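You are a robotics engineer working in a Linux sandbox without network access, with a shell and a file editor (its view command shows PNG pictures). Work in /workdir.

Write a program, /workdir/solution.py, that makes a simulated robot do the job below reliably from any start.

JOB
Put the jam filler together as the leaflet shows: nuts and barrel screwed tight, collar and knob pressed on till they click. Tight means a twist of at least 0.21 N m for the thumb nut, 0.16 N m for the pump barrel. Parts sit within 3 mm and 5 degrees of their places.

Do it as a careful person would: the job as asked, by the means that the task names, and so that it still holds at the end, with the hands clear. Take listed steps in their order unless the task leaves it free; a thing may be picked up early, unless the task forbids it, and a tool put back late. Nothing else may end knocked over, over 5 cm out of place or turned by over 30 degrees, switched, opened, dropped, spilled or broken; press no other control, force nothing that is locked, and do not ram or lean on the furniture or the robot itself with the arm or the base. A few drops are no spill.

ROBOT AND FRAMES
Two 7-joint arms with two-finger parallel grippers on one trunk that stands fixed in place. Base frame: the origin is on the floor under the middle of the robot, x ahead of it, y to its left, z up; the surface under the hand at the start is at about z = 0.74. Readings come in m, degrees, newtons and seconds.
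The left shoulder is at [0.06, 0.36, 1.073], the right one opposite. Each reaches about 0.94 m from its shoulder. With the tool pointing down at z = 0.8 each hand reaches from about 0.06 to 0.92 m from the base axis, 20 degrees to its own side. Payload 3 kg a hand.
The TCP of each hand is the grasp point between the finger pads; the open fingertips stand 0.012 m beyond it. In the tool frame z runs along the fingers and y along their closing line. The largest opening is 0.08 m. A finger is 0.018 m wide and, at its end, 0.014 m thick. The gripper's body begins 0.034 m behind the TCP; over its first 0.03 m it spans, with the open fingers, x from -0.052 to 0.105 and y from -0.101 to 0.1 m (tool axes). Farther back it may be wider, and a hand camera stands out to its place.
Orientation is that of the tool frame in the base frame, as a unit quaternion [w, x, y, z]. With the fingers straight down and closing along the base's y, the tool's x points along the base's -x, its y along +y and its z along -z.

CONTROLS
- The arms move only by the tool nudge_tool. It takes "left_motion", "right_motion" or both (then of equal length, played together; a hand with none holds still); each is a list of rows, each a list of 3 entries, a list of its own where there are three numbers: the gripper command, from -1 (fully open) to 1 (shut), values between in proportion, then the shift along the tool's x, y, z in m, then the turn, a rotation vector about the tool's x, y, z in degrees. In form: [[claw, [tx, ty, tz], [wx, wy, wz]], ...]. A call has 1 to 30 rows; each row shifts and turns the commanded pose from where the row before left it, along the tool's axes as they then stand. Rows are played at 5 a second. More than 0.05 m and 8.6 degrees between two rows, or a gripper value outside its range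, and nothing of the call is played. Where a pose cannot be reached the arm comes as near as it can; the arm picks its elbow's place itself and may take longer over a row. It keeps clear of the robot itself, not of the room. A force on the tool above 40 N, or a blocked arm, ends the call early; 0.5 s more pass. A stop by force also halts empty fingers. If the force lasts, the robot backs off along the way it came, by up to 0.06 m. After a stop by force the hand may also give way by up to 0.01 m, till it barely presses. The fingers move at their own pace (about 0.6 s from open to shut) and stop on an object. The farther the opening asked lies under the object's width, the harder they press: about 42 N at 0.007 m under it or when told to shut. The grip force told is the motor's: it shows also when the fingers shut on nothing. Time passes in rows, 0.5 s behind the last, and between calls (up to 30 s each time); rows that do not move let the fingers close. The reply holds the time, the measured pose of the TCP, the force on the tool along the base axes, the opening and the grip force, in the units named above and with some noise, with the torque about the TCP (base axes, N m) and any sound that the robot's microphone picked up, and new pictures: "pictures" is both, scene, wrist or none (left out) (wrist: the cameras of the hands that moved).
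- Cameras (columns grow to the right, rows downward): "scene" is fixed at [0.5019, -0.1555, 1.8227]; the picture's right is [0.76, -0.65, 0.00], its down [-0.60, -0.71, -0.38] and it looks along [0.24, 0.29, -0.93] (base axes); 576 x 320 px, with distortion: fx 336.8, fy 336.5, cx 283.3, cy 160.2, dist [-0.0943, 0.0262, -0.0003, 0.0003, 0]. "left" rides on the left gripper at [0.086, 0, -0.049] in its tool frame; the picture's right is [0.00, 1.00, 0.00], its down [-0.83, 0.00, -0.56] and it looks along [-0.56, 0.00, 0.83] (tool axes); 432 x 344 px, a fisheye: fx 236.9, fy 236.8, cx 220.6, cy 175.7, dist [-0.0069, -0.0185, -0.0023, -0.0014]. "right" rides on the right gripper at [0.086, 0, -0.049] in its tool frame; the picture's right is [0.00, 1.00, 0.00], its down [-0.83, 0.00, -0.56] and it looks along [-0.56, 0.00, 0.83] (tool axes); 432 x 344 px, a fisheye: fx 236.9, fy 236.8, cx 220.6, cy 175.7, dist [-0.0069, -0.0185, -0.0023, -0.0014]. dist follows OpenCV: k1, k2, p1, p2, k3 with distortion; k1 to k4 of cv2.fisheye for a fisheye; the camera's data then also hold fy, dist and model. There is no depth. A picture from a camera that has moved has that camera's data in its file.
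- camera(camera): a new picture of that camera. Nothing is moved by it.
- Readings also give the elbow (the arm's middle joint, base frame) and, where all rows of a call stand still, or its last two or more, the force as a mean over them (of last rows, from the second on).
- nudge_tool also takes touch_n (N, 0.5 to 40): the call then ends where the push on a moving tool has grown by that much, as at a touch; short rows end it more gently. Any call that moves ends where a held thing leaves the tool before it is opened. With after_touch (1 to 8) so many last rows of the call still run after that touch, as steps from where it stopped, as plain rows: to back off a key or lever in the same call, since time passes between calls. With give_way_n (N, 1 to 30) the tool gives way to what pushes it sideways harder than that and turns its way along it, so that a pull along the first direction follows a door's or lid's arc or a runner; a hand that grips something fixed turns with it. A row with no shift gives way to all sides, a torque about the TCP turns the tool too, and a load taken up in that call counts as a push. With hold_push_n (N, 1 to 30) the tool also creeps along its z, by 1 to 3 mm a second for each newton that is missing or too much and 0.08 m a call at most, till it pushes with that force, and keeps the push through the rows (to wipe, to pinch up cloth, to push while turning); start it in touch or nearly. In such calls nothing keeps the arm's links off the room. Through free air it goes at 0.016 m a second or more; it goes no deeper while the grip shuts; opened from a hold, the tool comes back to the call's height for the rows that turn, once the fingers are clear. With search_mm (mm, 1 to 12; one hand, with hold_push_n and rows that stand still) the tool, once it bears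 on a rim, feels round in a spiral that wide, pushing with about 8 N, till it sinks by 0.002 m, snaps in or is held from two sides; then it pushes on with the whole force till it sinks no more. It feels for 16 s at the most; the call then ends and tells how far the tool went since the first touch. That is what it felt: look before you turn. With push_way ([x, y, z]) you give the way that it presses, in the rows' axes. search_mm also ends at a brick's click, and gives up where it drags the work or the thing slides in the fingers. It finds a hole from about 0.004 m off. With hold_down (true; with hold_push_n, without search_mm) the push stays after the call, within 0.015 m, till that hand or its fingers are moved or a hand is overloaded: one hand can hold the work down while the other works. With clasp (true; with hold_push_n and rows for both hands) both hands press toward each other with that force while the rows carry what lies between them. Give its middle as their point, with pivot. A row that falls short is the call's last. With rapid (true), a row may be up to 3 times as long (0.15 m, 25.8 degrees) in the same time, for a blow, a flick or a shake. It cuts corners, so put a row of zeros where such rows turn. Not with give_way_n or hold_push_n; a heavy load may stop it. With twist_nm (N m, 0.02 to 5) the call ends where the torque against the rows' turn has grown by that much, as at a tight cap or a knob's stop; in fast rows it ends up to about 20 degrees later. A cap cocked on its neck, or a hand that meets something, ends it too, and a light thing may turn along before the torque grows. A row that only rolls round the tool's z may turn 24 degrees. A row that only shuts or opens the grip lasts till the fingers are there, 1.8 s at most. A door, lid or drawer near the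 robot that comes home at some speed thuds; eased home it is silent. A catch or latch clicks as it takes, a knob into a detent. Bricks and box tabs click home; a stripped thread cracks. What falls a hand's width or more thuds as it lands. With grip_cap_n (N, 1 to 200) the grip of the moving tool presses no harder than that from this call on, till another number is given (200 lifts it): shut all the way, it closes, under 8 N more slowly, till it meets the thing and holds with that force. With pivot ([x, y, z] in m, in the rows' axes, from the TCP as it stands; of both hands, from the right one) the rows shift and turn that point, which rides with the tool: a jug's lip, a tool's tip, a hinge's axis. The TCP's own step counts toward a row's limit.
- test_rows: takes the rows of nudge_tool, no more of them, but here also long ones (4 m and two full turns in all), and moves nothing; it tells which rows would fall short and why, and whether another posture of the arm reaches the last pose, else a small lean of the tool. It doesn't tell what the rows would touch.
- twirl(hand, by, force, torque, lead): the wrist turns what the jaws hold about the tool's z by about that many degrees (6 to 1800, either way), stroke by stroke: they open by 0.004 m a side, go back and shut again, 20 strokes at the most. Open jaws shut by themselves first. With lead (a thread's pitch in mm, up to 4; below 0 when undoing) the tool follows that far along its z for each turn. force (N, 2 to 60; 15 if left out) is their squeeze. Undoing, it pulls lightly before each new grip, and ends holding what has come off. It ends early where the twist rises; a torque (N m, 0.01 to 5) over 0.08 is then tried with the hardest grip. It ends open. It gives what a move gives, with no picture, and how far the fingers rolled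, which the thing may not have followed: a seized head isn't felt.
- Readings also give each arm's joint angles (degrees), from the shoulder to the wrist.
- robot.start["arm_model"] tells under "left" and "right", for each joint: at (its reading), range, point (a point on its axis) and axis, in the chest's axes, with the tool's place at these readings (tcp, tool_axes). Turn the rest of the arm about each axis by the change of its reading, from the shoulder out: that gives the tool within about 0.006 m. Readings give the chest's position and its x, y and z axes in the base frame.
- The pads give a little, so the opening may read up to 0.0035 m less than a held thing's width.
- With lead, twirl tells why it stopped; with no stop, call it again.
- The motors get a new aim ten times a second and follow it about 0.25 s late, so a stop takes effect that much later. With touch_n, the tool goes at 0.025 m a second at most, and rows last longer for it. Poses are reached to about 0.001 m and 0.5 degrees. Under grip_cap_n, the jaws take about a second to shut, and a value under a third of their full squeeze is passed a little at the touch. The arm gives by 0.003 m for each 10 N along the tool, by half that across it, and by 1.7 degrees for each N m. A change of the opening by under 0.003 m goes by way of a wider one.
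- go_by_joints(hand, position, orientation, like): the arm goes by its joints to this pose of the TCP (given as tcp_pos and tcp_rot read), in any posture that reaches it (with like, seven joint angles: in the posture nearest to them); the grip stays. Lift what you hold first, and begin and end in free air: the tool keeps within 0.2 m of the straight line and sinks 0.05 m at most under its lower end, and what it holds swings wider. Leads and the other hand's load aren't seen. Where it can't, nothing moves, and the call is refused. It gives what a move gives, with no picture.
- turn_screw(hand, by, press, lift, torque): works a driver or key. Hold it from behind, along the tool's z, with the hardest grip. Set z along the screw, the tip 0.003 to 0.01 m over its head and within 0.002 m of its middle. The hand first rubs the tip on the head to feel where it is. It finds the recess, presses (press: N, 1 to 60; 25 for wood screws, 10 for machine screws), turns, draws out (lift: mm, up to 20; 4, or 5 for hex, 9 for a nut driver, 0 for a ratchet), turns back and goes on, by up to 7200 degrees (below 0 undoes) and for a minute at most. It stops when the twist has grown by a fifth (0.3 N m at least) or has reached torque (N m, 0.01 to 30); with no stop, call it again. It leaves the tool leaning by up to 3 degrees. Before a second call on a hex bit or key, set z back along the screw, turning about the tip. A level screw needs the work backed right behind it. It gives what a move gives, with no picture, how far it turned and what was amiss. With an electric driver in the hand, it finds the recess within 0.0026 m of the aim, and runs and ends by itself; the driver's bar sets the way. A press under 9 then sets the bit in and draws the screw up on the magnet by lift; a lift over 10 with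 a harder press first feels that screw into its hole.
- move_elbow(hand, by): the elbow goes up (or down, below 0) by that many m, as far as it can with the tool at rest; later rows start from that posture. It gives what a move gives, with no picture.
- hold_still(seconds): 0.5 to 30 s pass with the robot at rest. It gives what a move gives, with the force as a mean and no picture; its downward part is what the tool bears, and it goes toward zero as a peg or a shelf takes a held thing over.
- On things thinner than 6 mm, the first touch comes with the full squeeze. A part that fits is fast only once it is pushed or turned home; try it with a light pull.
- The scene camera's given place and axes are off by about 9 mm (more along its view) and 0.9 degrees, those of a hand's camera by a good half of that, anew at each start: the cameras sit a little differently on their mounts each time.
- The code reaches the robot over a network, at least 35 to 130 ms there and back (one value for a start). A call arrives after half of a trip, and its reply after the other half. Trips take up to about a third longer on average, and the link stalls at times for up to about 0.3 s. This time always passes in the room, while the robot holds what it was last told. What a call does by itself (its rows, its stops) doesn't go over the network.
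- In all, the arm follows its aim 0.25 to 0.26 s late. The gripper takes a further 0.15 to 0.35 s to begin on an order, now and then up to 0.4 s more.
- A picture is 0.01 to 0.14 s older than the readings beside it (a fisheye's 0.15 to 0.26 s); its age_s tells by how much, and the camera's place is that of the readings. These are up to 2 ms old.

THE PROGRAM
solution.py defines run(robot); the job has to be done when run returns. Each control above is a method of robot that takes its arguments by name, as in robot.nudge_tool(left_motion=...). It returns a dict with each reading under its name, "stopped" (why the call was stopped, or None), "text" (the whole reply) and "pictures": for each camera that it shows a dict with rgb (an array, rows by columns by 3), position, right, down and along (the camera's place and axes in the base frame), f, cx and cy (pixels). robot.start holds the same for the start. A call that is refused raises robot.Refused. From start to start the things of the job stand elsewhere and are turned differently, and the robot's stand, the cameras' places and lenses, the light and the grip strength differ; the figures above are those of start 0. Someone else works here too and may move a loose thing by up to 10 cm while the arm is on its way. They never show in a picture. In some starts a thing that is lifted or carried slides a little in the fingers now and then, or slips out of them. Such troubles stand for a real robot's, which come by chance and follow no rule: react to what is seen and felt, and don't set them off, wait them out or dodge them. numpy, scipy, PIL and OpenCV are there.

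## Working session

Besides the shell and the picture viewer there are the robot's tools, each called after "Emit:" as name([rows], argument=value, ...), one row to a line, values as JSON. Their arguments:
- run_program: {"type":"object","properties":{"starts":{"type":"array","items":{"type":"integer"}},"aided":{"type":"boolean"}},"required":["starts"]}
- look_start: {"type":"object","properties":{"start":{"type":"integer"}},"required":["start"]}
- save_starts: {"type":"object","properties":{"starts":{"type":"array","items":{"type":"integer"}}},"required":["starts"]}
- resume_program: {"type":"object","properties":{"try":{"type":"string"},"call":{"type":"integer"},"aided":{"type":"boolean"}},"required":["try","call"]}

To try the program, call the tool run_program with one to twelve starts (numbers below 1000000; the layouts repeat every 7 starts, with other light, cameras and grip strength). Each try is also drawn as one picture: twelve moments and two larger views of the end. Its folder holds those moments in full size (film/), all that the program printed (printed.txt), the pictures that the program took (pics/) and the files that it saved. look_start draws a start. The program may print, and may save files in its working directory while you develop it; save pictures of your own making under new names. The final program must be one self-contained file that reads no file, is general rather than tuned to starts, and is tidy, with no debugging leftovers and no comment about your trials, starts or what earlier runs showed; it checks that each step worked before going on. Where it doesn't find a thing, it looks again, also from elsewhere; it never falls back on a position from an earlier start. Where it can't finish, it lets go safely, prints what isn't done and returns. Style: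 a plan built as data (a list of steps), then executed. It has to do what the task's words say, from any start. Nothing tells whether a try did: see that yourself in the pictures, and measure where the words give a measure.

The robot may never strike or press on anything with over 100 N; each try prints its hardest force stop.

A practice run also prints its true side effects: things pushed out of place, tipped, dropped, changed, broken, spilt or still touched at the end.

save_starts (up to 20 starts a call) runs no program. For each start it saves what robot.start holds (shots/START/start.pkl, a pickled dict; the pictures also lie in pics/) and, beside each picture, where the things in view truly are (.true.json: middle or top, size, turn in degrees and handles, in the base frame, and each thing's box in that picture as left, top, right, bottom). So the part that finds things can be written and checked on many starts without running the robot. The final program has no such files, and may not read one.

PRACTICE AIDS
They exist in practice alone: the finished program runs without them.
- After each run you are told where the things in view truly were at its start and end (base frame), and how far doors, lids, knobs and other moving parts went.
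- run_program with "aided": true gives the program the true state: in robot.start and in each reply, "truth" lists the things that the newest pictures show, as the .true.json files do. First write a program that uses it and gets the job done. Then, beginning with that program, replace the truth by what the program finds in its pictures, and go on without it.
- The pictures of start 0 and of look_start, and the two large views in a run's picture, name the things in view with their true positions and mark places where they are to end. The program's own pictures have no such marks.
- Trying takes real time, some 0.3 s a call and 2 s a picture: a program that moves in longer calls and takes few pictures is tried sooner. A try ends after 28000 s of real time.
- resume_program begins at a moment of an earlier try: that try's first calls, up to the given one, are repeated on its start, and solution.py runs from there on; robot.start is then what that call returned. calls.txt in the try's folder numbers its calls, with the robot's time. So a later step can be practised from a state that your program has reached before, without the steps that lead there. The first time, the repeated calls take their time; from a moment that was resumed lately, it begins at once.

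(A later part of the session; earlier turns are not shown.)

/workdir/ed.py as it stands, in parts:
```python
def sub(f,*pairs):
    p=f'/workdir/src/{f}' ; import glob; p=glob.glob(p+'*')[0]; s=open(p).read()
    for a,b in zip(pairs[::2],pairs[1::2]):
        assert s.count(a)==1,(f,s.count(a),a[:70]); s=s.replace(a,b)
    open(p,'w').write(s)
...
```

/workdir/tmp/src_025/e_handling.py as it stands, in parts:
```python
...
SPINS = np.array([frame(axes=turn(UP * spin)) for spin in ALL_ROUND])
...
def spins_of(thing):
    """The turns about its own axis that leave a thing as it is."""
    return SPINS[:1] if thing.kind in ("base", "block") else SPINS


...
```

```bash
cd /workdir; sed -n 1,300p src/f_job.py
```

```text
# ---------------------------------------------------------------- getting ready

STUDS = [(82 * side, 25, 66) for side in SIDES]
SOCKET_GRIPS = [Grip((45 * side, -39, 16), 19.6, 8, (90,), tuple(range(0, 181, 10))) for side in SIDES]
CRADLE_GRIPS = [Grip((u, -67, 20), 21, 9, (90, 270), (-20, -10, 0, 10, 20)) for u in (-85, -15)]
FOOTPRINT = Shape(box(None, (-120, 120), (-65, 65), (0, 60)), box(None, (-55, 55), (-95, 0), (0, 60)))
CALIBRATION_VIEWS = ((0.23, 0, 0), (0.2, 75, 10), (0.16, -40, 15), (0.2, -95, 10), (0.2, -170, 25))


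def calibrate_on_base(worker, arm):
    """Learns how a hand's camera sits from views of the base; returns the pictures."""
    scene, base = worker.scene, worker.scene["base"]
    pictures = [worker.view(arm, base.middle, *view) for view in CALIBRATION_VIEWS]
    before = arm.mount
    quality = calibrate(arm, base, pictures, scene.screens(base))
    trace("calibrated", arm.side, quality, arm.mount[:3, 3] / MM, turn_of(arm.mount))  #DEV
    if quality < 0.75:
        arm.mount = before
        raise Setback("the views of the base do not agree")
    return pictures


def survey(worker):
    """Finds the base, calibrates the left camera on it and finds everything else."""
    scene, arm = worker.scene, worker.left
    ahead = [np.array([arm.shoulder[0] + 0.74, y, TABLE]) for y in (0.45, -0.1, 0.17)]
    for viewpoint in VIEWPOINTS:
        pictures = [worker.view(arm, target, 0.36, *viewpoint) for target in ahead]
        if any(scene.find(scene["base"], [picture]) for picture in pictures[::-1]):
            break
    else:
        raise Setback("the base is not to be seen")
    pictures += calibrate_on_base(worker, arm)
    scene.find_front(pictures)
    trace("front", scene.front)  #DEV
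    for name in LOOSE[1:]:
        if not scene.find(scene[name], pictures):
            scene[name].last_pose = scene["base"].pose
            worker.locate(scene[name])
        if name == "board":
            scene.stock_board(pictures[1:3])


def calibrate_right(worker):
    worker.check(worker.scene["base"], worker.view(worker.left, worker.scene["base"].middle, 0.24))
    calibrate_on_base(worker, worker.right)


def work_place(scene):
    """Where the base is to stand: near the front, between both arms' reach and clear of the board."""
    board = apply(scene["board"].pose, scene["board"].shape.skin)
    pose = frame((scene.front + 0.13, 0.17, TABLE), turn(-70 * UP))
    while clearance(scene["base"].shape, pose, board, 0.04) < 0.03:
        pose = shifted(pose, (0, 0.005, 0))
    return pose


def reserve(worker, pose, *clouds):
    """Keeps things from being put down round a base at this pose, or in these clouds."""
    worker.reserved = np.vstack([sweep(FOOTPRINT, [pose, pose @ frame((0, -0.03, 0))]), *clouds])


def towed(pose, stud, by):
    """The poses that the base passes through when a stud is drawn along and its other end trails."""
    stud = np.array([*stud[:2], 0]) * MM
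    tail = -stud * 1.3
    poses = [pose]
    for _ in range(12):
        front, rear = apply(poses[-1], [stud, tail])
        poses.append(spun(shifted(poses[-1], by / 12), wrap(bearing(front + by / 12 - rear) - bearing(front - rear)),
                          front + by / 12))
    return poses


def draw_base_in(worker):
    """Draws the base, by one stud and then the other, to where a hand can stand upright over it."""
    scene, base = worker.scene, worker.scene["base"]
    goal = work_place(scene)
    studs = np.array(STUDS) * MM
    heavy = np.vstack([apply(scene[name].pose, scene[name].shape.skin) for name in ("board", "block")])

    reserve(worker, goal, sweep(base.shape, [base.pose]), sweep(scene["block"].shape, block_way(worker)))
    worker.clear_away(sweep(FOOTPRINT, [goal]), margin=0.022)

    def off(pose):
        return np.linalg.norm(apply(pose, studs) - apply(goal, studs), axis=1)

    def cost(path):
        cramped = 0.012 - min(clearance(base.shape, pose, heavy) for pose in path[1:])
        in_way = [thing for thing in scene.small()
                  if clearance(thing.shape, thing.pose, sweep(base.shape, path[::3])) < 0.012]
        return off(path[-1]).sum() + 20 * max(0.0, cramped) + 0.05 * len(in_way)

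    for _ in range(7):
        if off(base.pose).max() < 0.015:
            return
        pulls = [(stud, share * (apply(goal, at) - apply(base.pose, at)) + (0, aside, 0))
                 for stud, at in zip(STUDS, studs) for share in (1, 0.5) for aside in (0, 0.015, 0.03)]
        stud, by = min(pulls, key=lambda pull: cost(towed(base.pose, *pull)))
        path = towed(base.pose, stud, by)
        trace("tow", stud, by, path[-1][:2, 3], bearing(path[-1][:3, 0]))  #DEV
        worker.clear_away(sweep(base.shape, path))
        across = bearing(by) - bearing(base.pose[:3, 0]) + 90
        grips = [Grip(stud, 8, 12, tuple(across + end + side * askew for end in (0, 180) for side in SIDES),
                      (-30, -20, -10, 0, 10, 20, 30)) for askew in (0, 20, 40, 60)]
        worker.drag(base, grips, slid(base.pose, by), path[-1])
    raise Setback("the base does not come to its place")


def draw_board_in(worker):
    """Draws the board a little nearer, by an empty cradle, if the piston on it is out of reach."""
    scene, arm = worker.scene, worker.right
    board, piston, before = scene["board"], scene["piston"], scene["board"].pose
    if not scene.racked(piston, piston.pose, before) or worker.ways(piston, piston.pose, GRIPS["piston"], scene.small()):
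        return
    path = slid(before, -0.032 * heading(arm.facing(piston.place)))
    worker.clear_away(sweep(board.shape, path[-1:]), scene["hopper"], 5 * MM)
    worker.drag(board, CRADLE_GRIPS, path, path[-1])
    board.pose = max((board.pose, spun(board.pose, 180)), key=lambda pose: pose[:3, 0] @ before[:3, 0])
    for thing in scene.known():
        if scene.racked(thing, thing.pose, before):
            thing.pose = board.pose @ RACK[thing.name]


def block_way(worker):
    """The poses that the block passes on its way to where the left hand can lift it upright."""
    block, arm = worker.scene["block"], worker.left
    middle = apply(block.pose, (0, 0, 0.016))
    short = 0.012 - arm.slack(frame(middle + 4 * MM * UP, FINGERS_DOWN))
    return slid(block.pose, -heading(arm.facing(middle)) * (short + 5 * MM if short > 4 * MM else 0))


def draw_block_in(worker, path):
    """Draws the block within reach by one of its sockets."""
    block, shoulder = worker.scene["block"], worker.left.shoulder
    grips = sorted(SOCKET_GRIPS, key=lambda grip: length(apply(block.pose, np.multiply(grip.point, MM)) - shoulder))
    if not worker.holds(block, block.pose, path[-1], grips, worker.scene.small()):
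        return worker.shove(block)
    clear_for_block(worker, path)
    worker.drag(block, grips, path, path[-1])


def clear_for_block(worker, path):
    swept = sweep(worker.scene["block"].shape, path[::3] + path[-1:])
    reserve(worker, worker.scene["base"].pose, swept)
    worker.clear_away(swept, margin=0.008)


def rolled(shape, pose):
    """The poses of a thing that is tipped about a lower edge, along its x, until it is nearly on its next side."""
    corners, axis = apply(pose, shape.corners), unit(pose[:3, 0] * (1, 1, 0))
    lower = corners[corners[:, 2] < corners[:, 2].min() + 3 * MM]
    edge = lower[(lower @ cross(axis, UP)).argmax()]
    return [spun(pose, angle, edge, axis) for angle in range(0, 81, 4)]


def block_roll(pose):
    """How far the block is rolled: 0 on its foot, 180 on its top, 270 on its back."""
    return 0 if tilt_of(pose) < 45 else 180 if tilt_of(pose) > 135 else 270


def block_path(scene, pose):
    """The room that the block needs on the counter: where it lies, and for a roll unless it is upright."""
    return rolled(scene["block"].shape, pose) if block_roll(pose) else [pose]


def block_ease(worker, pose):
    """How well the block can go on from a pose: to its seat if it is upright, else by a roll."""
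    scene, block = worker.scene, worker.scene["block"]
    grips, goal = GRIPS["block"], BLOCK.pose(scene)
    if block_roll(pose):
        path = block_path(scene, pose)
        grips, goal = SOCKET_GRIPS, path[-1]
        if lowest(block.shape, pose) > TABLE + 3 * MM or not block_fits(worker, path[::5], 4 * MM):
            return NEVER
    return max([ease for ease, _ in worker.holds(block, pose, goal, grips, scene.small()).values()], default=NEVER)


def block_fits(worker, poses, margin):
    scene, block = worker.scene, worker.scene["block"]
    fixed = scene.cloud(block, *scene.small())
    return all(worker.on_counter(block.shape, pose) and clearance(block.shape, pose, fixed) > margin for pose in poses)


def after_roll(block, pose):
    middle = apply(rolled(block.shape, pose)[-1], block.shape.middle)
    return rested(block.shape, ground(middle), bearing(pose[:3, 0]), (block_roll(pose) + 90) % 360)


def relay_block(worker):
    """Lays the block, the same way up, beside the base where it can go on and little has to be cleared."""
    scene, block = worker.scene, worker.scene["block"]
    roll, options = block_roll(block.pose), []
    for x, y, yaw in product(range(-20, 160, 40), range(160, 480, 45), range(0, 360, 30)):
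        pose = rested(block.shape, scene["base"].place + (x * MM, y * MM, 0), yaw, roll)
        path = block_path(scene, pose)[::10]
        if block_fits(worker, path, 0.015):
            swept = sweep(block.shape, path)
            in_way = [thing for thing in scene.small() if clearance(thing.shape, thing.pose, swept) < 0.015]
            trouble = sum(worker.tried[thing] * 10 + 300 * thing.shape.radius for thing in in_way)
            options.append((block_ease(worker, pose) - trouble, pose, in_way))
    options = [(merit - 8 * (roll and block_ease(worker, after_roll(block, pose)) == NEVER), pose, in_way)
               for merit, pose, in_way in sorted(options, key=first, reverse=True)[:40] if merit > NEVER]
    for _, pose, in_way in sorted(options, key=first, reverse=True):
        if worker.holds(block, block.pose, pose, GRIPS["block"], scene.small()):
            trace("relay", _, show(pose))  #DEV
            worker.tried.update(in_way)
            clear_for_block(worker, block_path(scene, pose))
            return worker.put_down(block, pose)
    worker.shove(block)


def ready_block(worker):
    """Gets the block within reach and upright; if it has tumbled it is rolled by a socket, a side at a time."""
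    scene, block = worker.scene, worker.scene["block"]
    for _ in range(10):
        way_in = block_way(worker)
        if apart(way_in[0], way_in[-1]) > MM:
            draw_block_in(worker, way_in)
        elif block_ease(worker, block.pose) == NEVER:
            relay_block(worker)
        elif block_roll(block.pose):
            path = block_path(scene, block.pose)
            trace("roll", show(block.pose))  #DEV
            clear_for_block(worker, path)
            worker.drag(block, SOCKET_GRIPS, path, after_roll(block, block.pose))
        else:
            return reserve(worker, scene["base"].pose)
    raise Setback("the block cannot be got ready for lifting")


# ---------------------------------------------------------------- the leaflet's steps

@dataclass(frozen=True)
class Seat:
    """Where a part belongs on another and how it gets there, in millimetres along its own axis.

    It meets the other part when it is travel short of its place, and is let go rest short of it.
    """
    part: str
    on: str
    place: tuple
    travel: float
    rest: float = 0
    lying: bool = False
    snaps: bool = False
    sunk: bool = False

    def pose(self, scene, short=0.0):
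        axes = FORWARDS if self.lying else np.eye(3)
        return scene[self.on].pose @ frame(np.array(self.place) * MM, axes) @ frame(short * MM * UP)

    def settled(self, scene):
        """The part's pose once it is let go: one that lies in its socket sags a little."""
        return spun(self.pose(scene), 2.5 * self.lying, axis=scene[self.on].pose[:3, 0])

    def short(self, scene):
        """How far the part is believed to be from its place."""
        return apply(inverse(self.pose(scene)), scene[self.part].place)[2] / MM

    def fill(self, scene, short):
        """Notes that the part is in this seat."""
        part = scene[self.part]
        part.carrier, part.fitted = scene[self.on], True
        part.pose = self.pose(scene, short)


class Fitting:
    """A part in a hand on its way into its seat."""

    def __init__(self, worker, seat):
        self.worker, self.scene, self.seat = worker, worker.scene, seat
        self.part = self.scene[seat.part]
        self.arm, tool = worker.fetch(self.part, seat.pose(self.scene, seat.rest), 0 if self.part.fitted else 3)
        self.spin = inverse(seat.pose(self.scene, seat.rest)) @ tool @ self.part.offset
        self.arm.heard.clear()

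    def tool(self, short):
        """The tool pose that has the part so many millimetres short of its place."""
        return self.seat.pose(self.scene, short) @ self.spin @ inverse(self.part.offset)

    @property
    def done(self):
        if self.seat.snaps:
            return [sound for sound in self.arm.heard if sound in ("snap", "pop")][-1:] == ["snap"]
        return self.seat.short(self.scene) < self.seat.rest + 1.8

    def present(self):
        """Holds the part before its seat, with a fresh look at both."""
        early, late = self.worker.deliver(self.arm, self.tool(self.seat.travel + 20))
        if self.seat is not BLOCK:
            self.worker.check(self.scene["base"], early, late)
        self.arm.move(self.arm.within_reach(self.tool(self.seat.travel + 12), MM), 0.01)
        self.arm.settle(self.tool(self.seat.travel + 3), 0.8 * MM, 3)

    def insert(self):
        """Feels the part in, searching round where it catches; draws it back if it will not go."""
        arm, seat = self.arm, self.seat
```

```bash
cd /workdir; sed -n 300,560p src/f_job.py; cat src/z_dev.py
```

```text
        arm, seat = self.arm, self.seat
        way = -seat.pose(self.scene)[:3, 2]
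        touched = arm.feel(self.tool(seat.rest - 5), 4)
        trace("felt", touched, apply(inverse(seat.pose(self.scene)), self.part.place) / MM)  #DEV
        for _ in range(2):
            self.worker.keep_hold(arm)
            if self.done or not touched:
                break
            if seat.snaps and seat.short(self.scene) < 3.5:
                arm.push(way, 18, 12)
            else:
                arm.push(way, 8, search_mm=3)
            trace("searched", apply(inverse(seat.pose(self.scene)), self.part.place) / MM)  #DEV
        self.worker.keep_hold(arm)
        if not (touched and self.done):
            arm.move(shifted(arm.pose, way * MM * (seat.short(self.scene) - seat.travel - 12)), 4 * MM)
            raise Setback(f"the {self.part.name} does not go in")

    def finish(self):
        self.worker.let_go(self.arm)
        self.seat.fill(self.scene, self.seat.rest)
        self.scene.touched()


def measure(worker, seat, expected, picture):
    """How far a picture shows a part to be short of its place; None if it is not in its seat."""
    scene = worker.scene
    if not scene.confirm(scene["base"], picture):
        return None
    if seat.sunk:
        mouth = apply(seat.pose(scene), rings([(2, 16), (4, 16)]) * MM)
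        trace("mouth", np.median(picture.colours(picture.project(mouth)[None])[..., 0]))  #DEV
        return 0.0 if np.median(picture.colours(picture.project(mouth)[None])[..., 0]) > 0.17 else None
    pose, quality = scene.sound(scene[seat.part], seat.settled(scene), expected, seat.travel, picture)
    tell(picture.arm, scene[seat.part].kind)  #DEV
    return apply(inverse(seat.settled(scene)), pose[:3, 3])[2] / MM if quality >= SEEN else None


def seat_views(worker, seat):
    """Pictures of a seat from one side after another."""
    target = apply(seat.pose(worker.scene), worker.scene[seat.part].shape.middle)
    return (worker.view(worker.left, target, 0.2, *viewpoint) for viewpoint in VIEWPOINTS)


def inspect(worker, seat, short, pictures):
    """Checks that a part is in its seat and no more than so far short; in doubt it looks from other sides."""
    part, measured = worker.scene[seat.part], []
    for picture in chain(pictures, seat_views(worker, seat)):
        measured += [found for found in [measure(worker, seat, short, picture)] if found is not None]
        trace("short", measured)  #DEV
        if measured and measured[-1] < short + 2.5:
            return seat.fill(worker.scene, short)
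    if len(measured) < 2:
        part.lose()
        raise Setback(f"the {part.name} is not in its seat")
    seat.fill(worker.scene, np.median(measured))
    part.finished = False
    raise Setback(f"the {part.name} is {np.median(measured):.0f} mm short of its place")


def put_in(worker, seat):
    """Puts a part in its seat, or pushes it on if it is part of the way in."""
    begun = worker.scene[seat.part].fitted
    if begun and not seat.snaps and seat.short(worker.scene) < seat.rest + 2.5:
        return
    fitting = Fitting(worker, seat)
    if not begun:
        fitting.present()
    fitting.insert()
    fitting.finish()
    inspect(worker, seat, seat.rest, [fitting.arm.look()])


def mount_block(worker, seat):
    """Looks at the base first, for the block will hide it, and lifts the block over it only from close by."""
    block, base = worker.scene["block"], worker.scene["base"]
    if block.carrier is None:
        ready_block(worker)
        worker.check(base, worker.view(worker.left, base.middle, 0.2))
        arm, tool = worker.fetch(block, seat.pose(worker.scene))
        beside = shifted(tool, base.pose[:3, :3] @ (0, 0.1, -0.018))
        worker.travel(arm, worker.with_room(arm, arm.within_reach(beside, 8 * MM)))
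    put_in(worker, seat)


def drop_in(worker, seat):
    """Lets a part go just over the mouth of its seat, and looks whether it shows in there."""
    if not worker.scene[seat.part].fitted:
        fitting = Fitting(worker, seat)
        fitting.present()
        fitting.arm.feel(fitting.tool(seat.rest), 2)
        trace("felt", apply(inverse(seat.pose(worker.scene)), fitting.part.place) / MM)  #DEV
        worker.keep_hold(fitting.arm)
        fitting.finish()
    inspect(worker, seat, 0, [])


def screw_in(worker, seat, twist, pitch):
    """Starts a part on its thread and turns it until it takes well over the twist that counts as tight."""
    put_in(worker, seat)
    scene, part = worker.scene, worker.scene[seat.part]
    for margin in (1.33, 1.25, 1.15, 1.15):
        choice = worker.make_way(part, part.pose, [replace(GRIPS[part.kind][0], pitches=(0,))])
        if choice is None:
            raise Setback(f"no hand can stand over the {part.name}")
        arm, grip, hold = choice
        worker.seize(arm, part, grip, hold)
        if seat.short(scene) > seat.rest - 2:
            arm.roll(90, 8, hold_push_n=4)
        for _ in range(3):
            arm.call("twirl", hand=arm.side, by=1440, force=15, torque=margin * twist, lead=pitch)
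            if arm.stopped or arm.pose[2, 3] < (seat.pose(scene, -2) @ hold)[2, 3]:
                break
        tight = "torque asked" in (arm.stopped or "")
        worker.let_go(arm)
        seat.fill(scene, 0)
        scene.touched()
        inspect(worker, seat, 0, [arm.look()])
        if tight:
            return
    raise Setback(f"the {part.name} does not get tight")


def review(worker):
    """Looks the finished filler over; a part that has come out of place has its step done again."""
    picture = worker.view(worker.left, worker.scene["block"].middle + 0.03 * UP, 0.3, 0, 25)
    for seat in (LEFT_NOZZLE, RIGHT_NOZZLE, KNOB, HOPPER, LID):
        inspect(worker, seat, 0, [picture])


# ---------------------------------------------------------------- the plan

@dataclass(frozen=True)
class Step:
    title: str
    action: object
    seat: Seat = None
    details: tuple = ()

    def carry_out(self, worker):
        if self.seat is None:
            return self.action(worker)
        self.action(worker, self.seat, *self.details)
        worker.scene[self.seat.part].finished = True


BLOCK = Seat("block", "base", (0, 25, 39.5), 50)
LEFT_NUT = Seat("left nut", "block", (-82, 0, 31.8), 18, rest=8.5)
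RIGHT_NUT = Seat("right nut", "block", (82, 0, 31.8), 18, rest=8.5)
LEFT_NOZZLE = Seat("left nozzle", "block", (-45, -24.5, 15.8), 18, lying=True)
RIGHT_NOZZLE = Seat("right nozzle", "block", (45, -24.5, 15.8), 18, lying=True)
BARREL = Seat("barrel", "block", (36, 0, 14.2), 18, rest=5)
PISTON = Seat("piston", "barrel", (0, 0, 0), 75)
COLLAR = Seat("collar", "barrel", (0, 0, 67), 45, snaps=True)
KNOB = Seat("knob", "piston", (0, 0, 100.3), 12, snaps=True)
CAGE = Seat("cage", "block", (-36, 0, 14.2), 18)
BALL = Seat("ball", "cage", (0, 0, 20.3), 20, rest=20, sunk=True)
HOPPER = Seat("hopper", "block", (-36, 0, 31.8), 19)
LID = Seat("lid", "hopper", (0, 0, 92.2), 8)
NUT_THREAD, BARREL_THREAD = (0.21, 1.25), (0.16, 1.5)

PLAN = [
    Step("find the parts", survey),
    Step("calibrate the right camera", calibrate_right),
    Step("draw the base within reach", draw_base_in),
    Step("block onto the studs", mount_block, BLOCK),
    Step("left thumb nut screwed tight", screw_in, LEFT_NUT, NUT_THREAD),
    Step("right thumb nut screwed tight", screw_in, RIGHT_NUT, NUT_THREAD),
    Step("left nozzle into its socket", put_in, LEFT_NOZZLE),
    Step("right nozzle into its socket", put_in, RIGHT_NOZZLE),
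    Step("pump barrel screwed tight", screw_in, BARREL, BARREL_THREAD),
    Step("draw the piston within reach", draw_board_in),
    Step("piston into the barrel", put_in, PISTON),
    Step("collar pressed onto the barrel", put_in, COLLAR),
    Step("knob pressed onto the rod", put_in, KNOB),
    Step("valve cage into the blue ring", put_in, CAGE),
    Step("valve ball into the cage", drop_in, BALL),
    Step("hopper over the cage", put_in, HOPPER),
    Step("lid onto the hopper", put_in, LID),
    Step("look the filler over", review),
]
SEATS = {step.seat.part: step.seat for step in PLAN if step.seat}
ATTEMPTS = 8


def free_hands(worker):
    """Notes what has slipped out of the fingers, and takes empty hands off whatever they are at."""
    for arm in worker.arms:
        arm.pause()
        if arm.load and not arm.holding:
            trace("DROPPED", arm.load.name, arm.load.middle)  #DEV
            arm.load.lose()
            arm.load = None
        if arm.load is None and apart(arm.pose, arm.rest) > 0.03:
            worker.let_go(arm)


def fell_in(worker, thing):
    """Whether a thing that was lost at its seat has landed in it."""
    scene, seat = worker.scene, SEATS.get(thing.name)
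    if seat is None or not scene[seat.on].known or length((thing.last_pose - seat.pose(scene))[:2, 3]) > 0.03:
        return False
    found = [measure(worker, seat, seat.rest, picture) for picture in seat_views(worker, seat)]
    found = [short for short in found if short is not None]
    if len(found) > 1:
        seat.fill(scene, np.median(found))
    return thing.known


def recover(worker, failures):
    """Gets ready for another try: finds what is lost, and after repeated failures gives up the hold."""
    free_hands(worker)
    things = worker.scene.things.values()
    for _ in things:
        lost = next((thing for thing in things if thing.lost), None)
        if lost and not fell_in(worker, lost):
            worker.locate(lost)
    for arm in worker.arms:
        if arm.load and failures % 2 == 0 and arm.load is not worker.scene["ball"]:
            worker.set_aside(arm)


def leave(worker, troubles):
    """Puts down what a hand still holds, and takes both hands clear of the counter."""
    for arm, action in product(worker.arms, (worker.set_aside, worker.withdraw)):
        try:
            free_hands(worker)
            if action == worker.withdraw or arm.load:
                action(arm)
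        except troubles as trouble:
            print(f"leaving: {trouble}")


def run(robot):
    robot = Logged(robot)  #DEV
    worker, troubles = Worker(robot), (Setback, robot.Refused)
    done, failures, shaken = set(), Counter(), False
    prepare(worker, done)  #DEV

    def due():
        return [step for step in PLAN if not (worker.scene[step.seat.part].finished if step.seat else step in done)]

    while due() and failures[due()[0]] < ATTEMPTS:
        step = due()[0]
        begin(worker, PLAN.index(step), step.title)  #DEV
        try:
            if shaken:
                recover(worker, failures[step])
            shaken = False
            step.carry_out(worker)
            done.add(step)
        except troubles as trouble:
            trace("SETBACK", trouble)  #DEV
            print(f"{step.title}: {trouble}")
            failures[step] += 1
            shaken = True
    leave(worker, troubles)
    print("not done: " + "; ".join(step.title for step in due()) if due() else "the jam filler is put together")


# ---------------------------------------------------------------- development aids
import pickle, base64, time, traceback
np.set_printoptions(suppress=True, precision=4, linewidth=250)
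KIND = {'filler base':'base','pump block':'block','jam nozzle':'nozzle','valve cage':'cage','valve ball':'ball','jam hopper':'hopper','hopper lid':'lid','piston':'piston','thumb nut':'nut','pump barrel':'barrel','barrel collar':'collar','pump knob':'knob','draining board':'board'}
DEV = {'calls': 0, 'time': 0.0, 'truth': [], 'pics': 0, 'worker': None, 'step': 0, 'shots': []}
def trace(*a):
    with open('log.txt', 'a') as f:
        print(f"{DEV['time']:6.1f}", *[round(x, 3) if isinstance(x, float) else x for x in a], file=f)
def show(p): return f"{(p[:3,3]*1e3).round(1)} yaw {bearing(p[:3,0]):.1f} lean {swing(UP,p[:3,2])[:2].round(1)}"
def log(tag, thing, pose, quality, picture):
    mid = apply(pose, thing.shape.middle)
    c = [t for t in DEV['truth'] if KIND.get(t['name']) == thing.kind]
    e = ''
    if c:
        t = min(c, key=lambda t: length(t['centre'] - mid)); e = f"err {((mid - t['centre'])*1e3).round(1)} tyaw {t['yaw']} ttilt {t['tilt']}"
    d = ((pose[:3,3]-thing.place)*1e3).round(1) if thing.known else ''
    if tag != 'weigh' and (tag != 'found' or quality > 0.4):
        trace('  ', tag, thing.name, f"q {quality:.2f} pic {getattr(picture,'number',None)}", show(pose), 'd', d, e)
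def state_of(w):
    cname = lambda c: None if c is None else getattr(c, 'name', None) or c.side
    return {'things': {n: (cname(t.carrier), None if t.offset is None else t.offset.tolist(), t.fitted) for n, t in w.scene.things.items()},
            'arms': {a.side: (a.mount.tolist(), a.claw, cname(a.load)) for a in w.arms}, 'front': w.scene.front, 'step': DEV['step'], 'calls': DEV['calls']}
def restore(w, s):
    by = {**w.scene.things, 'left': w.left, 'right': w.right, None: None}
    for n, (c, o, f) in s['things'].items():
        t = w.scene[n]; t.carrier, t.offset, t.fitted = by[c], None if o is None else np.array(o), f
    for a in w.arms:
        m, a.claw, l = s['arms'][a.side]; a.mount, a.load = np.array(m), by[l]
    w.scene.front = s['front']; DEV['calls'] = s['calls']; DEV['step'] = s['step']
def mark(w, name):
    if not DEV.get('fresh'): w.left.pause()
    open(f"state_{DEV['step']}{name and '_'+name}.txt", 'w').write(repr(state_of(w)))
    trace('MARK', DEV['step'], name, 'call', DEV['calls'])
class Stop(Exception): pass
def prepare(w, done):
    DEV['worker'] = w
    if STATE:
        restore(w, STATE)
    for n, s in enumerate(PLAN):
        if n < DEV['step'] or n in SKIP:
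            done.add(s)
            if s.seat: w.scene[s.seat.part].finished = True
    if 'experiment' in globals():
        experiment(w); raise Stop()
def begin(w, number, title):
    if number > LAST: raise Stop()
    DEV['step'] = number
    trace('=====', number, title); mark(w, '')
_look = Arm.look
def look(self):
    p = _look(self); p.number = DEV['pics']; DEV['pics'] += 1
    w = DEV['worker']
    pickle.dump({'side': self.side, 'pose': self.pose, 'opening': self.opening, 'state': state_of(w), 'data': {**DEV['data'], 'rgb': cv2.imencode('.png', DEV['data']['rgb'])[1]}, 'truth': DEV['truth']}, open(f'p{p.number}.pkl', 'wb'))
    return p
Arm.look = look
class Logged:
    def __init__(s, robot): s.r = robot; s.start = robot.start; s.Refused = robot.Refused
    def __getattr__(s, name):
        def call(**k):
            if DEV['time'] > DEV.get('limit', 2600): raise Stop()
            r = getattr(s.r, name)(**k); DEV['calls'] += 1
            if r.get('truth'): DEV['truth'] = r['truth']
            if name == 'camera':
                DEV['data'] = r['pictures'][k['camera']]; return r
            if name == 'test_rows': return r
            if name == 'hold_still' and k['seconds'] == 0.5: DEV['time'] = r['time']; return r
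            DEV['time'] = r['time']
            h = k.get('hand') or ('right' if 'right_motion' in k else 'left')
            if name == 'hold_still': h = DEV.get('hand', h)
            DEV['hand'] = h
            rows = k.get(h + '_motion', [])
            opts = {a: np.round(b, 2).tolist() for a, b in k.items() if 'motion' not in a and a != 'hand'}
            extra = [l for l in r['text'].split('\n') if l.strip() and not l.startswith(('time', 'left_', 'right_', 'chest', 'left joints', 'right joints'))]
            q = r[h + '_tcp_rot']; y, l = split(frame(axes=Rotation.from_quat([q[1], q[2], q[3], q[0]]).as_matrix()), 0)
            trace(f"#{DEV['calls']}", h[0], name if name != 'nudge_tool' else len(rows), opts or '', (np.array(r[h + '_tcp_pos']) * 1e3).round(1), f"y{y:.1f} t{length(l):.1f}", 'F', *r[h + '_force'], 'M', *r[h + '_moment'], 'w', round(r[h + '_grip_width'] * 1e3, 1), r[h + '_grasp_force'], *extra)
            return r
        return call
_run = run
def run(robot):
    t0 = time.time()
    try: _run(robot)
    except Stop: print('stop')
    except Exception:
        trace(traceback.format_exc()); print(traceback.format_exc()[-600:])
    print('step', DEV['step'], 'time', DEV['time'], 'pics', DEV['pics'], 'real', round(time.time() - t0))
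def tell(a, *names):
    T = DEV['truth']; B = [t for t in T if t['name'] == 'pump block']
    for t in T:
        if KIND.get(t['name']) in names and length(np.array(t['centre'][:2]) - a.pose[:2, 3]) < 0.07:
            rel = ''
            if B and t is not B[0]:
                rel = (apply(inverse(frame(np.array(B[0]['centre']) - 0.016 * UP, turn(UP * B[0]['yaw'])) @ frame((0, 0.009, 0))), t['centre']) / MM).round(1)
            trace('   TRUE', t['name'], t['centre'], t['yaw'], t['tilt'], t['foot_top_z'], rel)
def roll(a, by, step=12, **k):
    n = int(abs(by) / step + 0.99)
    a.call('nudge_tool', **{a.side + '_motion': [[a.claw, [0, 0, 0], [0, 0, by / n]]] * n}, **k)
```

```bash
cd /workdir; cat src/d_search.py
```

```text
# ---------------------------------------------------------------- finding things

@dataclass(frozen=True)
class Mark:
    """The coloured patch that gives a thing away: tone, middle and sides (mm), step in yaw."""
    tone: str
    point: tuple
    sides: tuple
    step: int = 360


MARKS = {
    "base": Mark("red", (0, -40, 12), (40, 150), 90),
    "board": Mark("yellow", (0, 0, 6), (190, 250), 90),
    "block": Mark("blue", (-36, 0, 32), (42, 42), 4),
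    "lid": Mark("blue", (0, 0, 23), (23, 28)),
    "cage": Mark("blue", (0, 0, 18), (27, 40)),
    "collar": Mark("green", (0, 0, 9), (37, 40)),
    "knob": Mark("red", (0, 0, 23), (37, 40)),
    "nut": Mark("dark", (0, 0, 9), (28, 30)),
    "nozzle": Mark("red", (0, 0, 28), (18, 21), 10),
}
FORWARDS = turn([90, 0, 0]) @ turn([0, 0, 90])
RACK = {
    "left nozzle": frame(np.array([-85, -4, 22]) * MM, FORWARDS),
    "right nozzle": frame(np.array([-15, -4, 22]) * MM, FORWARDS),
    "barrel": frame(np.array([-25, 55, 6]) * MM),
    "piston": frame(np.array([-90, 55, 6]) * MM),
    "hopper": frame(np.array([70, 40, 6]) * MM),
    "ball": frame(np.array([75, -57, 10]) * MM),
}
LOOSE = ("base", "board", "block", "lid", "cage", "collar", "knob", "left nut", "right nut")
RESTS = {
    "block": (0, 180, 270), "nut": (0, 42, 90, 180), "nozzle": (94,), "barrel": (0, 90, 180), "piston": (0, 94),
    "collar": (0, 90, 180), "knob": (0, 60, 180), "cage": (0, 90, 180), "ball": (0,),
    "hopper": (0, 63, 90, 180), "lid": (0,),
}
RESTING, TUMBLED = (8, 8, 0, 0, 0, 5), (8, 8, 8, 8, 8, 8)
SEEN = 0.55
COUNTER_DEPTH, COUNTER_RIGHT, COUNTER_LEFT = 0.45, -0.37, 0.75


class Scene:
    """All that is known about the counter and the things on it."""

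    def __init__(self):
        self.things = {name: Thing(name, name.split()[-1]) for name in LOOSE + tuple(RACK)}
        self.front = None

    def __getitem__(self, name):
        return self.things[name]

    def known(self, *without):
        return [thing for thing in self.things.values() if thing.known and thing not in without]

    def small(self):
        """The things that stand loose and may be put aside."""
        return [thing for thing in self.known() if thing.name in LOOSE[3:] + ("hopper",) and thing.carrier is None]

    def cloud(self, *without):
        return np.vstack([np.zeros((0, 3))] + [apply(thing.pose, thing.shape.skin) for thing in self.known(*without)])

    def screens(self, *without):
        """The things at rest, which may hide others."""
        return [(other.shape, other.pose) for other in self.known(*without) if other.root.carrier is None]

    def touched(self):
        for thing in self.things.values():
            thing.views = []

    def confirm(self, thing, picture, span=0.01, least=SEEN):
        """Measures a resting thing anew; false if the picture shows that it is not about where it was."""
        thing, block = thing.root, self["block"]
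        shape, others = thing.shape, self.screens(thing)
        if block.fitted and block.root is thing:
            shape, others = shape.joined(block.shape, block.offset), self.screens(thing, block)
        if extent(shape, thing.pose, picture, others) < 1.5 * shape.radius / picture.pixel_size(thing.middle):
            trace("   hidden", thing.name, picture.number)  #DEV
            return True
        pose, quality = fit(shape, thing.pose, [picture], RESTING, None, others)
        if quality < 0.85:
            nearby = slide(shape, thing.pose, picture, span, others)[0]
            second = fit(shape, nearby, [picture], RESTING, None, others)
            pose, quality = second if second[1] > quality + 0.05 else (pose, quality)
        log("confirm", thing, pose, quality, picture)  #DEV
        if quality < least:
            return quality >= 0.8 * thing.merit
        thing.views = (thing.views[-1:] if apart(pose, thing.pose) < 2.5 * MM else []) + [picture]
        if len(thing.views) > 1:
            pose = fit(shape, pose, thing.views, RESTING, None, others, (3, 2))[0]
        thing.pose = pose
        return True

    def refresh(self, pictures):
        """Measures anew the loose things that these pictures show well, for a fall may have pushed them."""
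        for thing, picture in product(self.known(), pictures):
            near = picture.shows(picture.project(thing.middle), 50) and picture.pixel_size(thing.middle) < 1.4 * MM
            if near and thing.carrier is None:
                self.confirm(thing, picture, 0.02, 0.8)

    def sound(self, part, home, expected, travel, picture):
        """Measures a part that should be on its way into a seat: its pose and how well that fits."""
        others, play = self.screens(part), (0.1, 0.1, 3, 0.5, 0.5, 0)
        start = home @ frame(expected * MM * UP)
        pose, quality = fit(part.shape, start, [picture], play, start, others)
        shifts = np.outer(np.arange(-6, 6.1, 0.5) * MM, home[:3, 2])
        for short in np.arange(0, travel + 1, 12) * MM:
            start = scan(part.shape, home @ frame(short * UP), [picture], shifts, others, 4)[0]
            trial = fit(part.shape, start, [picture], play, start, others)
            pose, quality = trial if trial[1] > quality + 0.1 else (pose, quality)
        log("sound", part, pose, quality, picture)  #DEV
        return pose, quality

    def proposals(self, thing, picture):
        """Poses at which the picture might show the thing, from the patches of its colour."""
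        mark, others = MARKS[thing.kind], self.screens(thing)
        point = np.array(mark.point) * MM
        if thing.lost:
            last = rested(thing.shape, ground(apply(thing.last_pose, thing.shape.middle)), bearing(thing.last_pose[:3, 0]))
            yield slide(thing.shape, last, picture, 0.1, others, 12)[0]
        for pixels in picture.blobs(mark.tone):
            patch = picture.on_level(pixels, TABLE + point[2])
            centre, sides, angle = cv2.minAreaRect((patch[:, :2] / MM).astype(np.float32))
            ratio = np.sort(sides) / mark.sides
            centre = np.r_[np.array(centre) * MM, TABLE + point[2]]
            if ratio.min() < 0.55 or ratio[0] > 1.6 or ratio[1] > 2.4 or picture.pixel_size(centre) > 2.5 * MM:
                continue
            poses = [frame(centre, turn(UP * (angle + yaw))) @ frame(-point) for yaw in range(0, 360, mark.step)]
            span = max(0.006, 0.08 * mark.sides[1] * MM)
            if len(poses) > 4:
                poses = sorted(poses, key=lambda pose: -slide(thing.shape, pose, picture, 3 * MM, (), 12)[1])[:3]
            yield max((slide(thing.shape, pose, picture, span, others) for pose in poses), key=lambda x: x[1])[0]

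    @staticmethod
    def racked(thing, pose, board_pose):
        return thing.name in RACK and apart(pose, board_pose @ RACK[thing.name]) < 0.012

    def vacant(self, thing, pose, overlap=4 * MM):
        """Whether a thing could be at a pose without lying inside another; its own holder is no hindrance."""
        skin, middle = apply(pose, thing.shape.skin), apply(pose, thing.shape.middle)
        near = [other for other in self.known(thing)
                if length(other.middle - middle) < other.shape.radius + thing.shape.radius
                and not (other.kind == "board" and self.racked(thing, pose, other.pose))
                and not (thing.kind == "board" and other.name in RACK)]
        return all(clearance(other.shape, other.pose, skin) > -overlap
                   and clearance(thing.shape, pose, apply(other.pose, other.shape.skin)) > -overlap for other in near)

    def find(self, thing, pictures):
        """Looks for a thing all over these pictures and tells whether it is there."""
        others = self.screens(thing)
        found = []
        for picture in pictures:
            for pose in self.proposals(thing, picture):
                pose, quality = fit(thing.shape, pose, [picture], RESTING, None, others)
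                fresh = all(apart(pose, earlier) > 3 * MM for _, earlier in found)
                if fresh and quality > 0.4 and self.vacant(thing, pose):
                    pose, quality = fit(thing.shape, pose, pictures, RESTING, None, others)
                    found.append((quality, pose))
                    log("found", thing, pose, quality, picture)  #DEV
        quality, pose = max(found, key=lambda x: x[0], default=(0, None))
        if quality >= SEEN:
            thing.found(pose, quality)
        return quality >= SEEN

    def guesses(self, thing, picture, around, span):
        """Poses for a thing that may have tumbled, likeliest first, from a sweep round a place."""
        shape = thing.shape
        step = max(2.4 * MM, shape.radius / 15)
        half = span / np.ceil(span / (15 * step))
        cell, marks = level_shifts(half, step), np.arange(half - span, span, 2 * half)
        attitudes = []
        for tilt in RESTS[thing.kind]:
            arm = shape.radius * (1.0 if thing.kind == "block" else np.sin(np.radians(tilt)))
            attitudes += [(yaw, tilt) for yaw in np.linspace(0, 360, int(2.4 * arm / step) + 1, endpoint=False)]
        taken = self.cloud(thing)
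        taken = cKDTree(taken[taken[:, 2] > TABLE + 0.013, :2])
        found = []
        for spot in ground(around) + np.array(list(product(marks, marks, [0]))):
            places = spot + cell
            shifts = cell[picture.shows(picture.project(places)) & (taken.query(places[:, :2])[0] > 2 * MM)
                          & (np.abs(places[:, 0] - self.front - COUNTER_DEPTH / 2) < COUNTER_DEPTH / 2)]
            blur = max(2.0, 0.8 * step / picture.pixel_size(spot))
            for yaw, tilt in attitudes if len(shifts) else ():
                pose = rested(shape, spot, yaw, tilt)
                scores = likeness(shape, pose, picture, shifts, (), 4 * blur, blur)
                found.append((scores.max(), shifted(pose, shifts[scores.argmax()])))
        return [pose for _, pose in sorted(found, key=first, reverse=True)]

    def weigh(self, thing, pose, pictures):
        """Fits a thing freely; the merit is less where it shows little, hangs in the air or lies in the counter."""
        shape, others = thing.shape, self.screens(thing)
        middle = frame(apply(pose, shape.middle))
        pose, quality = fit(shape, pose, pictures, TUMBLED, middle, others, (6, 4, 3, 2))
        lean = swing(pose[:3, 2], UP * np.sign(pose[2, 2]))
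        if length(lean) < 14:
            level = spun(pose, 1, apply(pose, shape.middle), lean)
            level = fit(shape, level, pictures, (3, 3, 3, 0, 0, 3), middle, others, (3, 2))
            pose, quality = level if level[1] > quality - 0.04 else (pose, quality)
        shown, *whole = (sum(extent(shape, at, view, screens) for view in pictures) for at, screens in (
            (pose, others), (pose, ()), (rested(shape, ground(middle[:3, 3]), bearing(pose[:3, 0])), ())))
        gap = min(lowest(shape, pose) - TABLE, max(0.0, clearance(shape, pose, self.cloud(thing)) - MM))
        merit = quality - 0.3 * (1 - shown / max(*whole, 1)) - 0.03 * max(0.0, abs(gap) / MM - 1)
        if thing.kind == "block" and tilt_of(pose) > 45:
            merit -= 0.05
        log("weigh", thing, pose, merit, pictures[-1])  #DEV
        return merit * self.vacant(thing, pose), pose

    def hunt(self, thing, pictures, around, span):
        """The merits and poses, best first, that a thing may have in several pictures of one place."""
        starts = []
        for picture in pictures[:2]:
            tried = []
            for pose in self.guesses(thing, picture, around, span)[:300]:
                middle = apply(pose, thing.shape.middle)
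                if len(tried) < 40 and sum(length(middle - other) < 0.02 for other in tried) < 1.2 / span:
                    ray = picture.eye[:3, 3] - middle
                    start = scan(thing.shape, pose, pictures, np.outer(np.arange(30) * MM, ray / ray[2]))
                    if self.vacant(thing, start[0], 7 * MM):
                        tried.append(middle)
                        starts.append(start)
        starts = [pose for pose, _ in sorted(starts, key=lambda start: -start[1])[:24]]
        if thing.name in RACK and self["board"].known:
            starts.append(self["board"].pose @ RACK[thing.name])
        return sorted((self.weigh(thing, pose, pictures) for pose in starts), key=first, reverse=True)

    def suspects(self, thing, pictures, around):
        """The few places round a point that are worth a closer look for a thing."""
        places = []
        for merit, pose in self.hunt(thing, pictures, around, 0.17):
            middle = apply(pose, thing.shape.middle)
            if merit > 0.42 and all(length(middle - other) > 0.03 for other in places):
                places.append(middle)
        return places[:3]

    def stock_board(self, pictures):
        """Takes the washed parts to be in their holders, with the board the way round that fits."""
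        def evidence(pose):
            return sum(slide(self[name].shape, pose @ holder, picture, 0.005)[1]
                       for name, holder in RACK.items() for picture in pictures)

        board = self["board"]
        board.pose = max((board.pose, spun(board.pose, 180)), key=evidence)
        for name, holder in RACK.items():
            self[name].pose = board.pose @ holder

    def find_front(self, pictures):
        """Finds the counter's front edge: the first sharp line that runs all across."""
        xs, ys = np.arange(0.35, 0.8, 0.002), np.arange(-0.3, 0.6, 0.01)
        points = np.stack(np.broadcast_arrays(xs[:, None], ys[None], TABLE), -1)
        steps = []
        for picture in pictures:
            pixels = picture.project(points)
            level, shown = np.log(picture.colours(pixels)[..., 2] + 0.05), picture.shows(pixels)
            steps.append(np.where(shown[6:] & shown[:-6], level[6:] - level[:-6], np.nan))
        steps = np.hstack(steps)
        counted = np.isfinite(steps).sum(1) >= 20
        self.front = float(xs[3:-3][counted][np.nanmedian(steps[counted], axis=1).argmax()])
```

```bash
cd /workdir; cat ed.py lg; python3 - <<'E'
from ed import *
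sub('e_','return SPINS[:1] if thing.kind in ("base", "block") else SPINS','return SPINS[:1] if thing.kind in ("base", "block", "board") else SPINS')
E
V=1 ./lg 025 59 '=====.14' | head -70 | cut -c1-260
```

```text
def sub(f,*pairs):
    p=f'/workdir/src/{f}' ; import glob; p=glob.glob(p+'*')[0]; s=open(p).read()
    for a,b in zip(pairs[::2],pairs[1::2]):
        assert s.count(a)==1,(f,s.count(a),a[:70]); s=s.replace(a,b)
    open(p,'w').write(s)
def between(f,a,b,new):
    import glob; p=glob.glob(f'/workdir/src/{f}*')[0]; s=open(p).read()
    assert s.count(a)==1,(f,s.count(a),a); i=s.index(a); j=len(s) if b is None else s.index(b,i+1)
    open(p,'w').write(s[:i]+new+s[j:])
#!/bin/bash
# lg run start [from-regex] : brief log ; V=1 for all calls, G=regex to keep
f=$(ls -d /workdir/runs/$(printf %03d $((10#$1)))_start$2)/log.txt
if [ -n "$3" ]; then cmd="sed -n /$3/,\$p"; else cmd=cat; fi
if [ -n "$V" ]; then $cmd $f | grep -v ' found '; else $cmd $f | grep -v ' found \|MARK\|confirm.*q 0.[89]\|confirm.*q 1.0' | awk '!/ #[0-9]+ / || /stopped|sound|click|twirl|search|hold_push|thud|hold_still|twist/'; fi | sed "s/stopped in row \([0-9]*\) ([a-z]* hand): the force on the tool changed by as much as was asked.*/TOUCH\1/; s/ lean \[0\. 0\.\]//; s/'push_way[^]]*\], //; s/, 'push_way[^]]*\]//; s/hold_push_n/hp/; s/the [a-z]* tool went since the first touch/went/; s/stopped in row [0-9]* ([a-z]* hand): it sank and bears again, or is held from two sides/SANK/; s/; the commanded pose is now[^;.]*//; s/the twist at the wrist rose to the torque asked for/TWIST/; s/, array([^)]*))/)/; s/\(\.[0-9][0-9]\)[0-9][0-9][0-9][0-9]*/\1/g; s/'//g; s/  */ /g" | grep -E "${G:-.}" | cut -c1-${W:-220}
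1612.9 ===== 14 valve ball into the cage
1614.7 MARK 14 call 649
1614.7 choose ball right 0 37.112 15 20
1618.9 #650 l 13 [ 388.9 460.5 1041.5] y0.1 t0.2 F 0.4 0.7 -0.2 M 0.02 0.03 -0.02 w 39.4 0.0
1623.6 #651 r 17 [ 747.9 -166.3 811. ] y0.9 t19.9 F -0.2 -0.3 0.6 M -0.03 -0.01 0.0 w 30.1 0.1
1624.7 confirm ball q 0.83 pic 158 [ 749.5 -168.1 750. ] yaw -89.2 d [ 0.6 -0. 0. ] err [ 1.5 -0.1 0. ] tyaw -91.0 ttilt 0
1628.0 #654 r 12 {touch_n: 4} [ 745.7 -167.9 765.4] y0.3 t20.0 F -0.4 -0.3 0.4 M 0.03 0.03 0.0 w 30.1 0.0
1629.1 confirm ball q 0.77 pic 159 [ 749.9 -168. 750. ] yaw -89.9 d [0.4 0.1 0. ] err [ 1.9 -0. 0. ] tyaw -91.0 ttilt 0
1630.3 #657 r 1 [ 748.1 -168.8 766.2] y-0.3 t20.1 F -0.1 0.6 -0.1 M -0.01 -0.02 -0.01 w 30.1 0.0
1631.2 #658 r 1 [ 747.3 -168.2 766.2] y-0.3 t20.0 F -0.1 0.3 0.2 M 0.02 -0.03 0.0 w 30.1 0.1
1632.2 #659 r 1 [ 747.4 -168.1 766.3] y-0.3 t20.0 F -0.7 0.3 -0.2 M -0.01 0.01 -0.02 w 16.6 23.7
1636.5 #660 r 27 [717.2 45.9 831.9] y20.6 t19.1 F 0.2 -0.5 -0.2 M 0.01 0.01 0.03 w 16.6 24.5 right hand out of reach, approached as far as the arm can: row 16 (row 16: joint 1, 2 at its end (1 is at the shoulder); short 
1637.7 #661 r 14 [715.6 47.1 833. ] y20.3 t18.7 F -0.1 0.1 -0.9 M -0.01 -0.03 0.01 w 16.6 24.5 right hand out of reach, approached as far as the arm can: row 3 (row 3: joint 1, 2 at its end (1 is at the shoulder); short 
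1637.7 SETBACK the right hand did not arrive (out of reach)
1637.7 ===== 14 valve ball into the cage
1638.8 MARK 14 call 662
1642.2 #665 r 13 [715.3 48.4 834. ] y20.9 t18.6 F -0.2 0.6 0.2 M 0.0 -0.01 -0.04 w 16.6 24.1 right hand out of reach, approached as far as the arm can: row 2 (row 2: joint 1, 2 at its end (1 is at the shoulder); short by
1643.2 #666 r 13 [715.6 47.7 834.9] y20.4 t18.6 F 0.1 0.4 -0.2 M 0.01 0.04 -0.01 w 16.6 24.1 right hand out of reach, approached as far as the arm can: row 2 (row 2: joint 1, 2 at its end (1 is at the shoulder); short by
1643.2 SETBACK the right hand did not arrive (out of reach)
1643.2 ===== 14 valve ball into the cage
1644.3 MARK 14 call 667
1647.7 #670 r 13 [714.7 48.5 834.7] y20.4 t18.6 F 1.0 -0.3 -0.7 M -0.01 0.0 -0.03 w 16.6 23.6 right hand out of reach, approached as far as the arm can: row 2 (row 2: joint 1, 2 at its end (1 is at the shoulder); short b
1648.7 #671 r 13 [715.1 49.1 836.6] y20.3 t19.0 F 0.0 1.1 0.1 M 0.03 -0.02 -0.02 w 16.6 23.7 right hand out of reach, approached as far as the arm can: row 2 (row 2: joint 1, 2 at its end (1 is at the shoulder); short by
1648.7 SETBACK the right hand did not arrive (out of reach)
1648.7 ===== 14 valve ball into the cage
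1649.8 MARK 14 call 672
1653.2 #675 r 13 [714.2 49.5 837.7] y20.8 t19.0 F 0.9 0.5 -0.5 M 0.03 0.0 -0.02 w 16.6 23.8 right hand out of reach, approached as far as the arm can: row 2 (row 2: joint 1, 2 at its end (1 is at the shoulder); short by 
1654.2 #676 r 13 [714.8 48.9 837.1] y20.3 t19.0 F -0.3 -0.9 -1.2 M 0.02 -0.01 0.02 w 16.6 23.9 right hand out of reach, approached as far as the arm can: row 2 (row 2: joint 1, 2 at its end (1 is at the shoulder); short 
1654.2 SETBACK the right hand did not arrive (out of reach)
1654.2 ===== 14 valve ball into the cage
1655.3 MARK 14 call 677
1658.7 #680 r 13 [714. 49.7 838.1] y20.3 t19.0 F 0.1 0.1 -0.2 M 0.0 -0.03 -0.02 w 16.6 23.7 right hand out of reach, approached as far as the arm can: row 2 (row 2: joint 1, 2 at its end (1 is at the shoulder); short by 
1659.7 #681 r 13 [714.4 50.6 837.7] y20.3 t19.0 F 0.4 0.0 1.0 M 0.01 0.02 -0.01 w 16.6 24.2 right hand out of reach, approached as far as the arm can: row 2 (row 2: joint 1, 2 at its end (1 is at the shoulder); short by 
1659.7 SETBACK the right hand did not arrive (out of reach)
```

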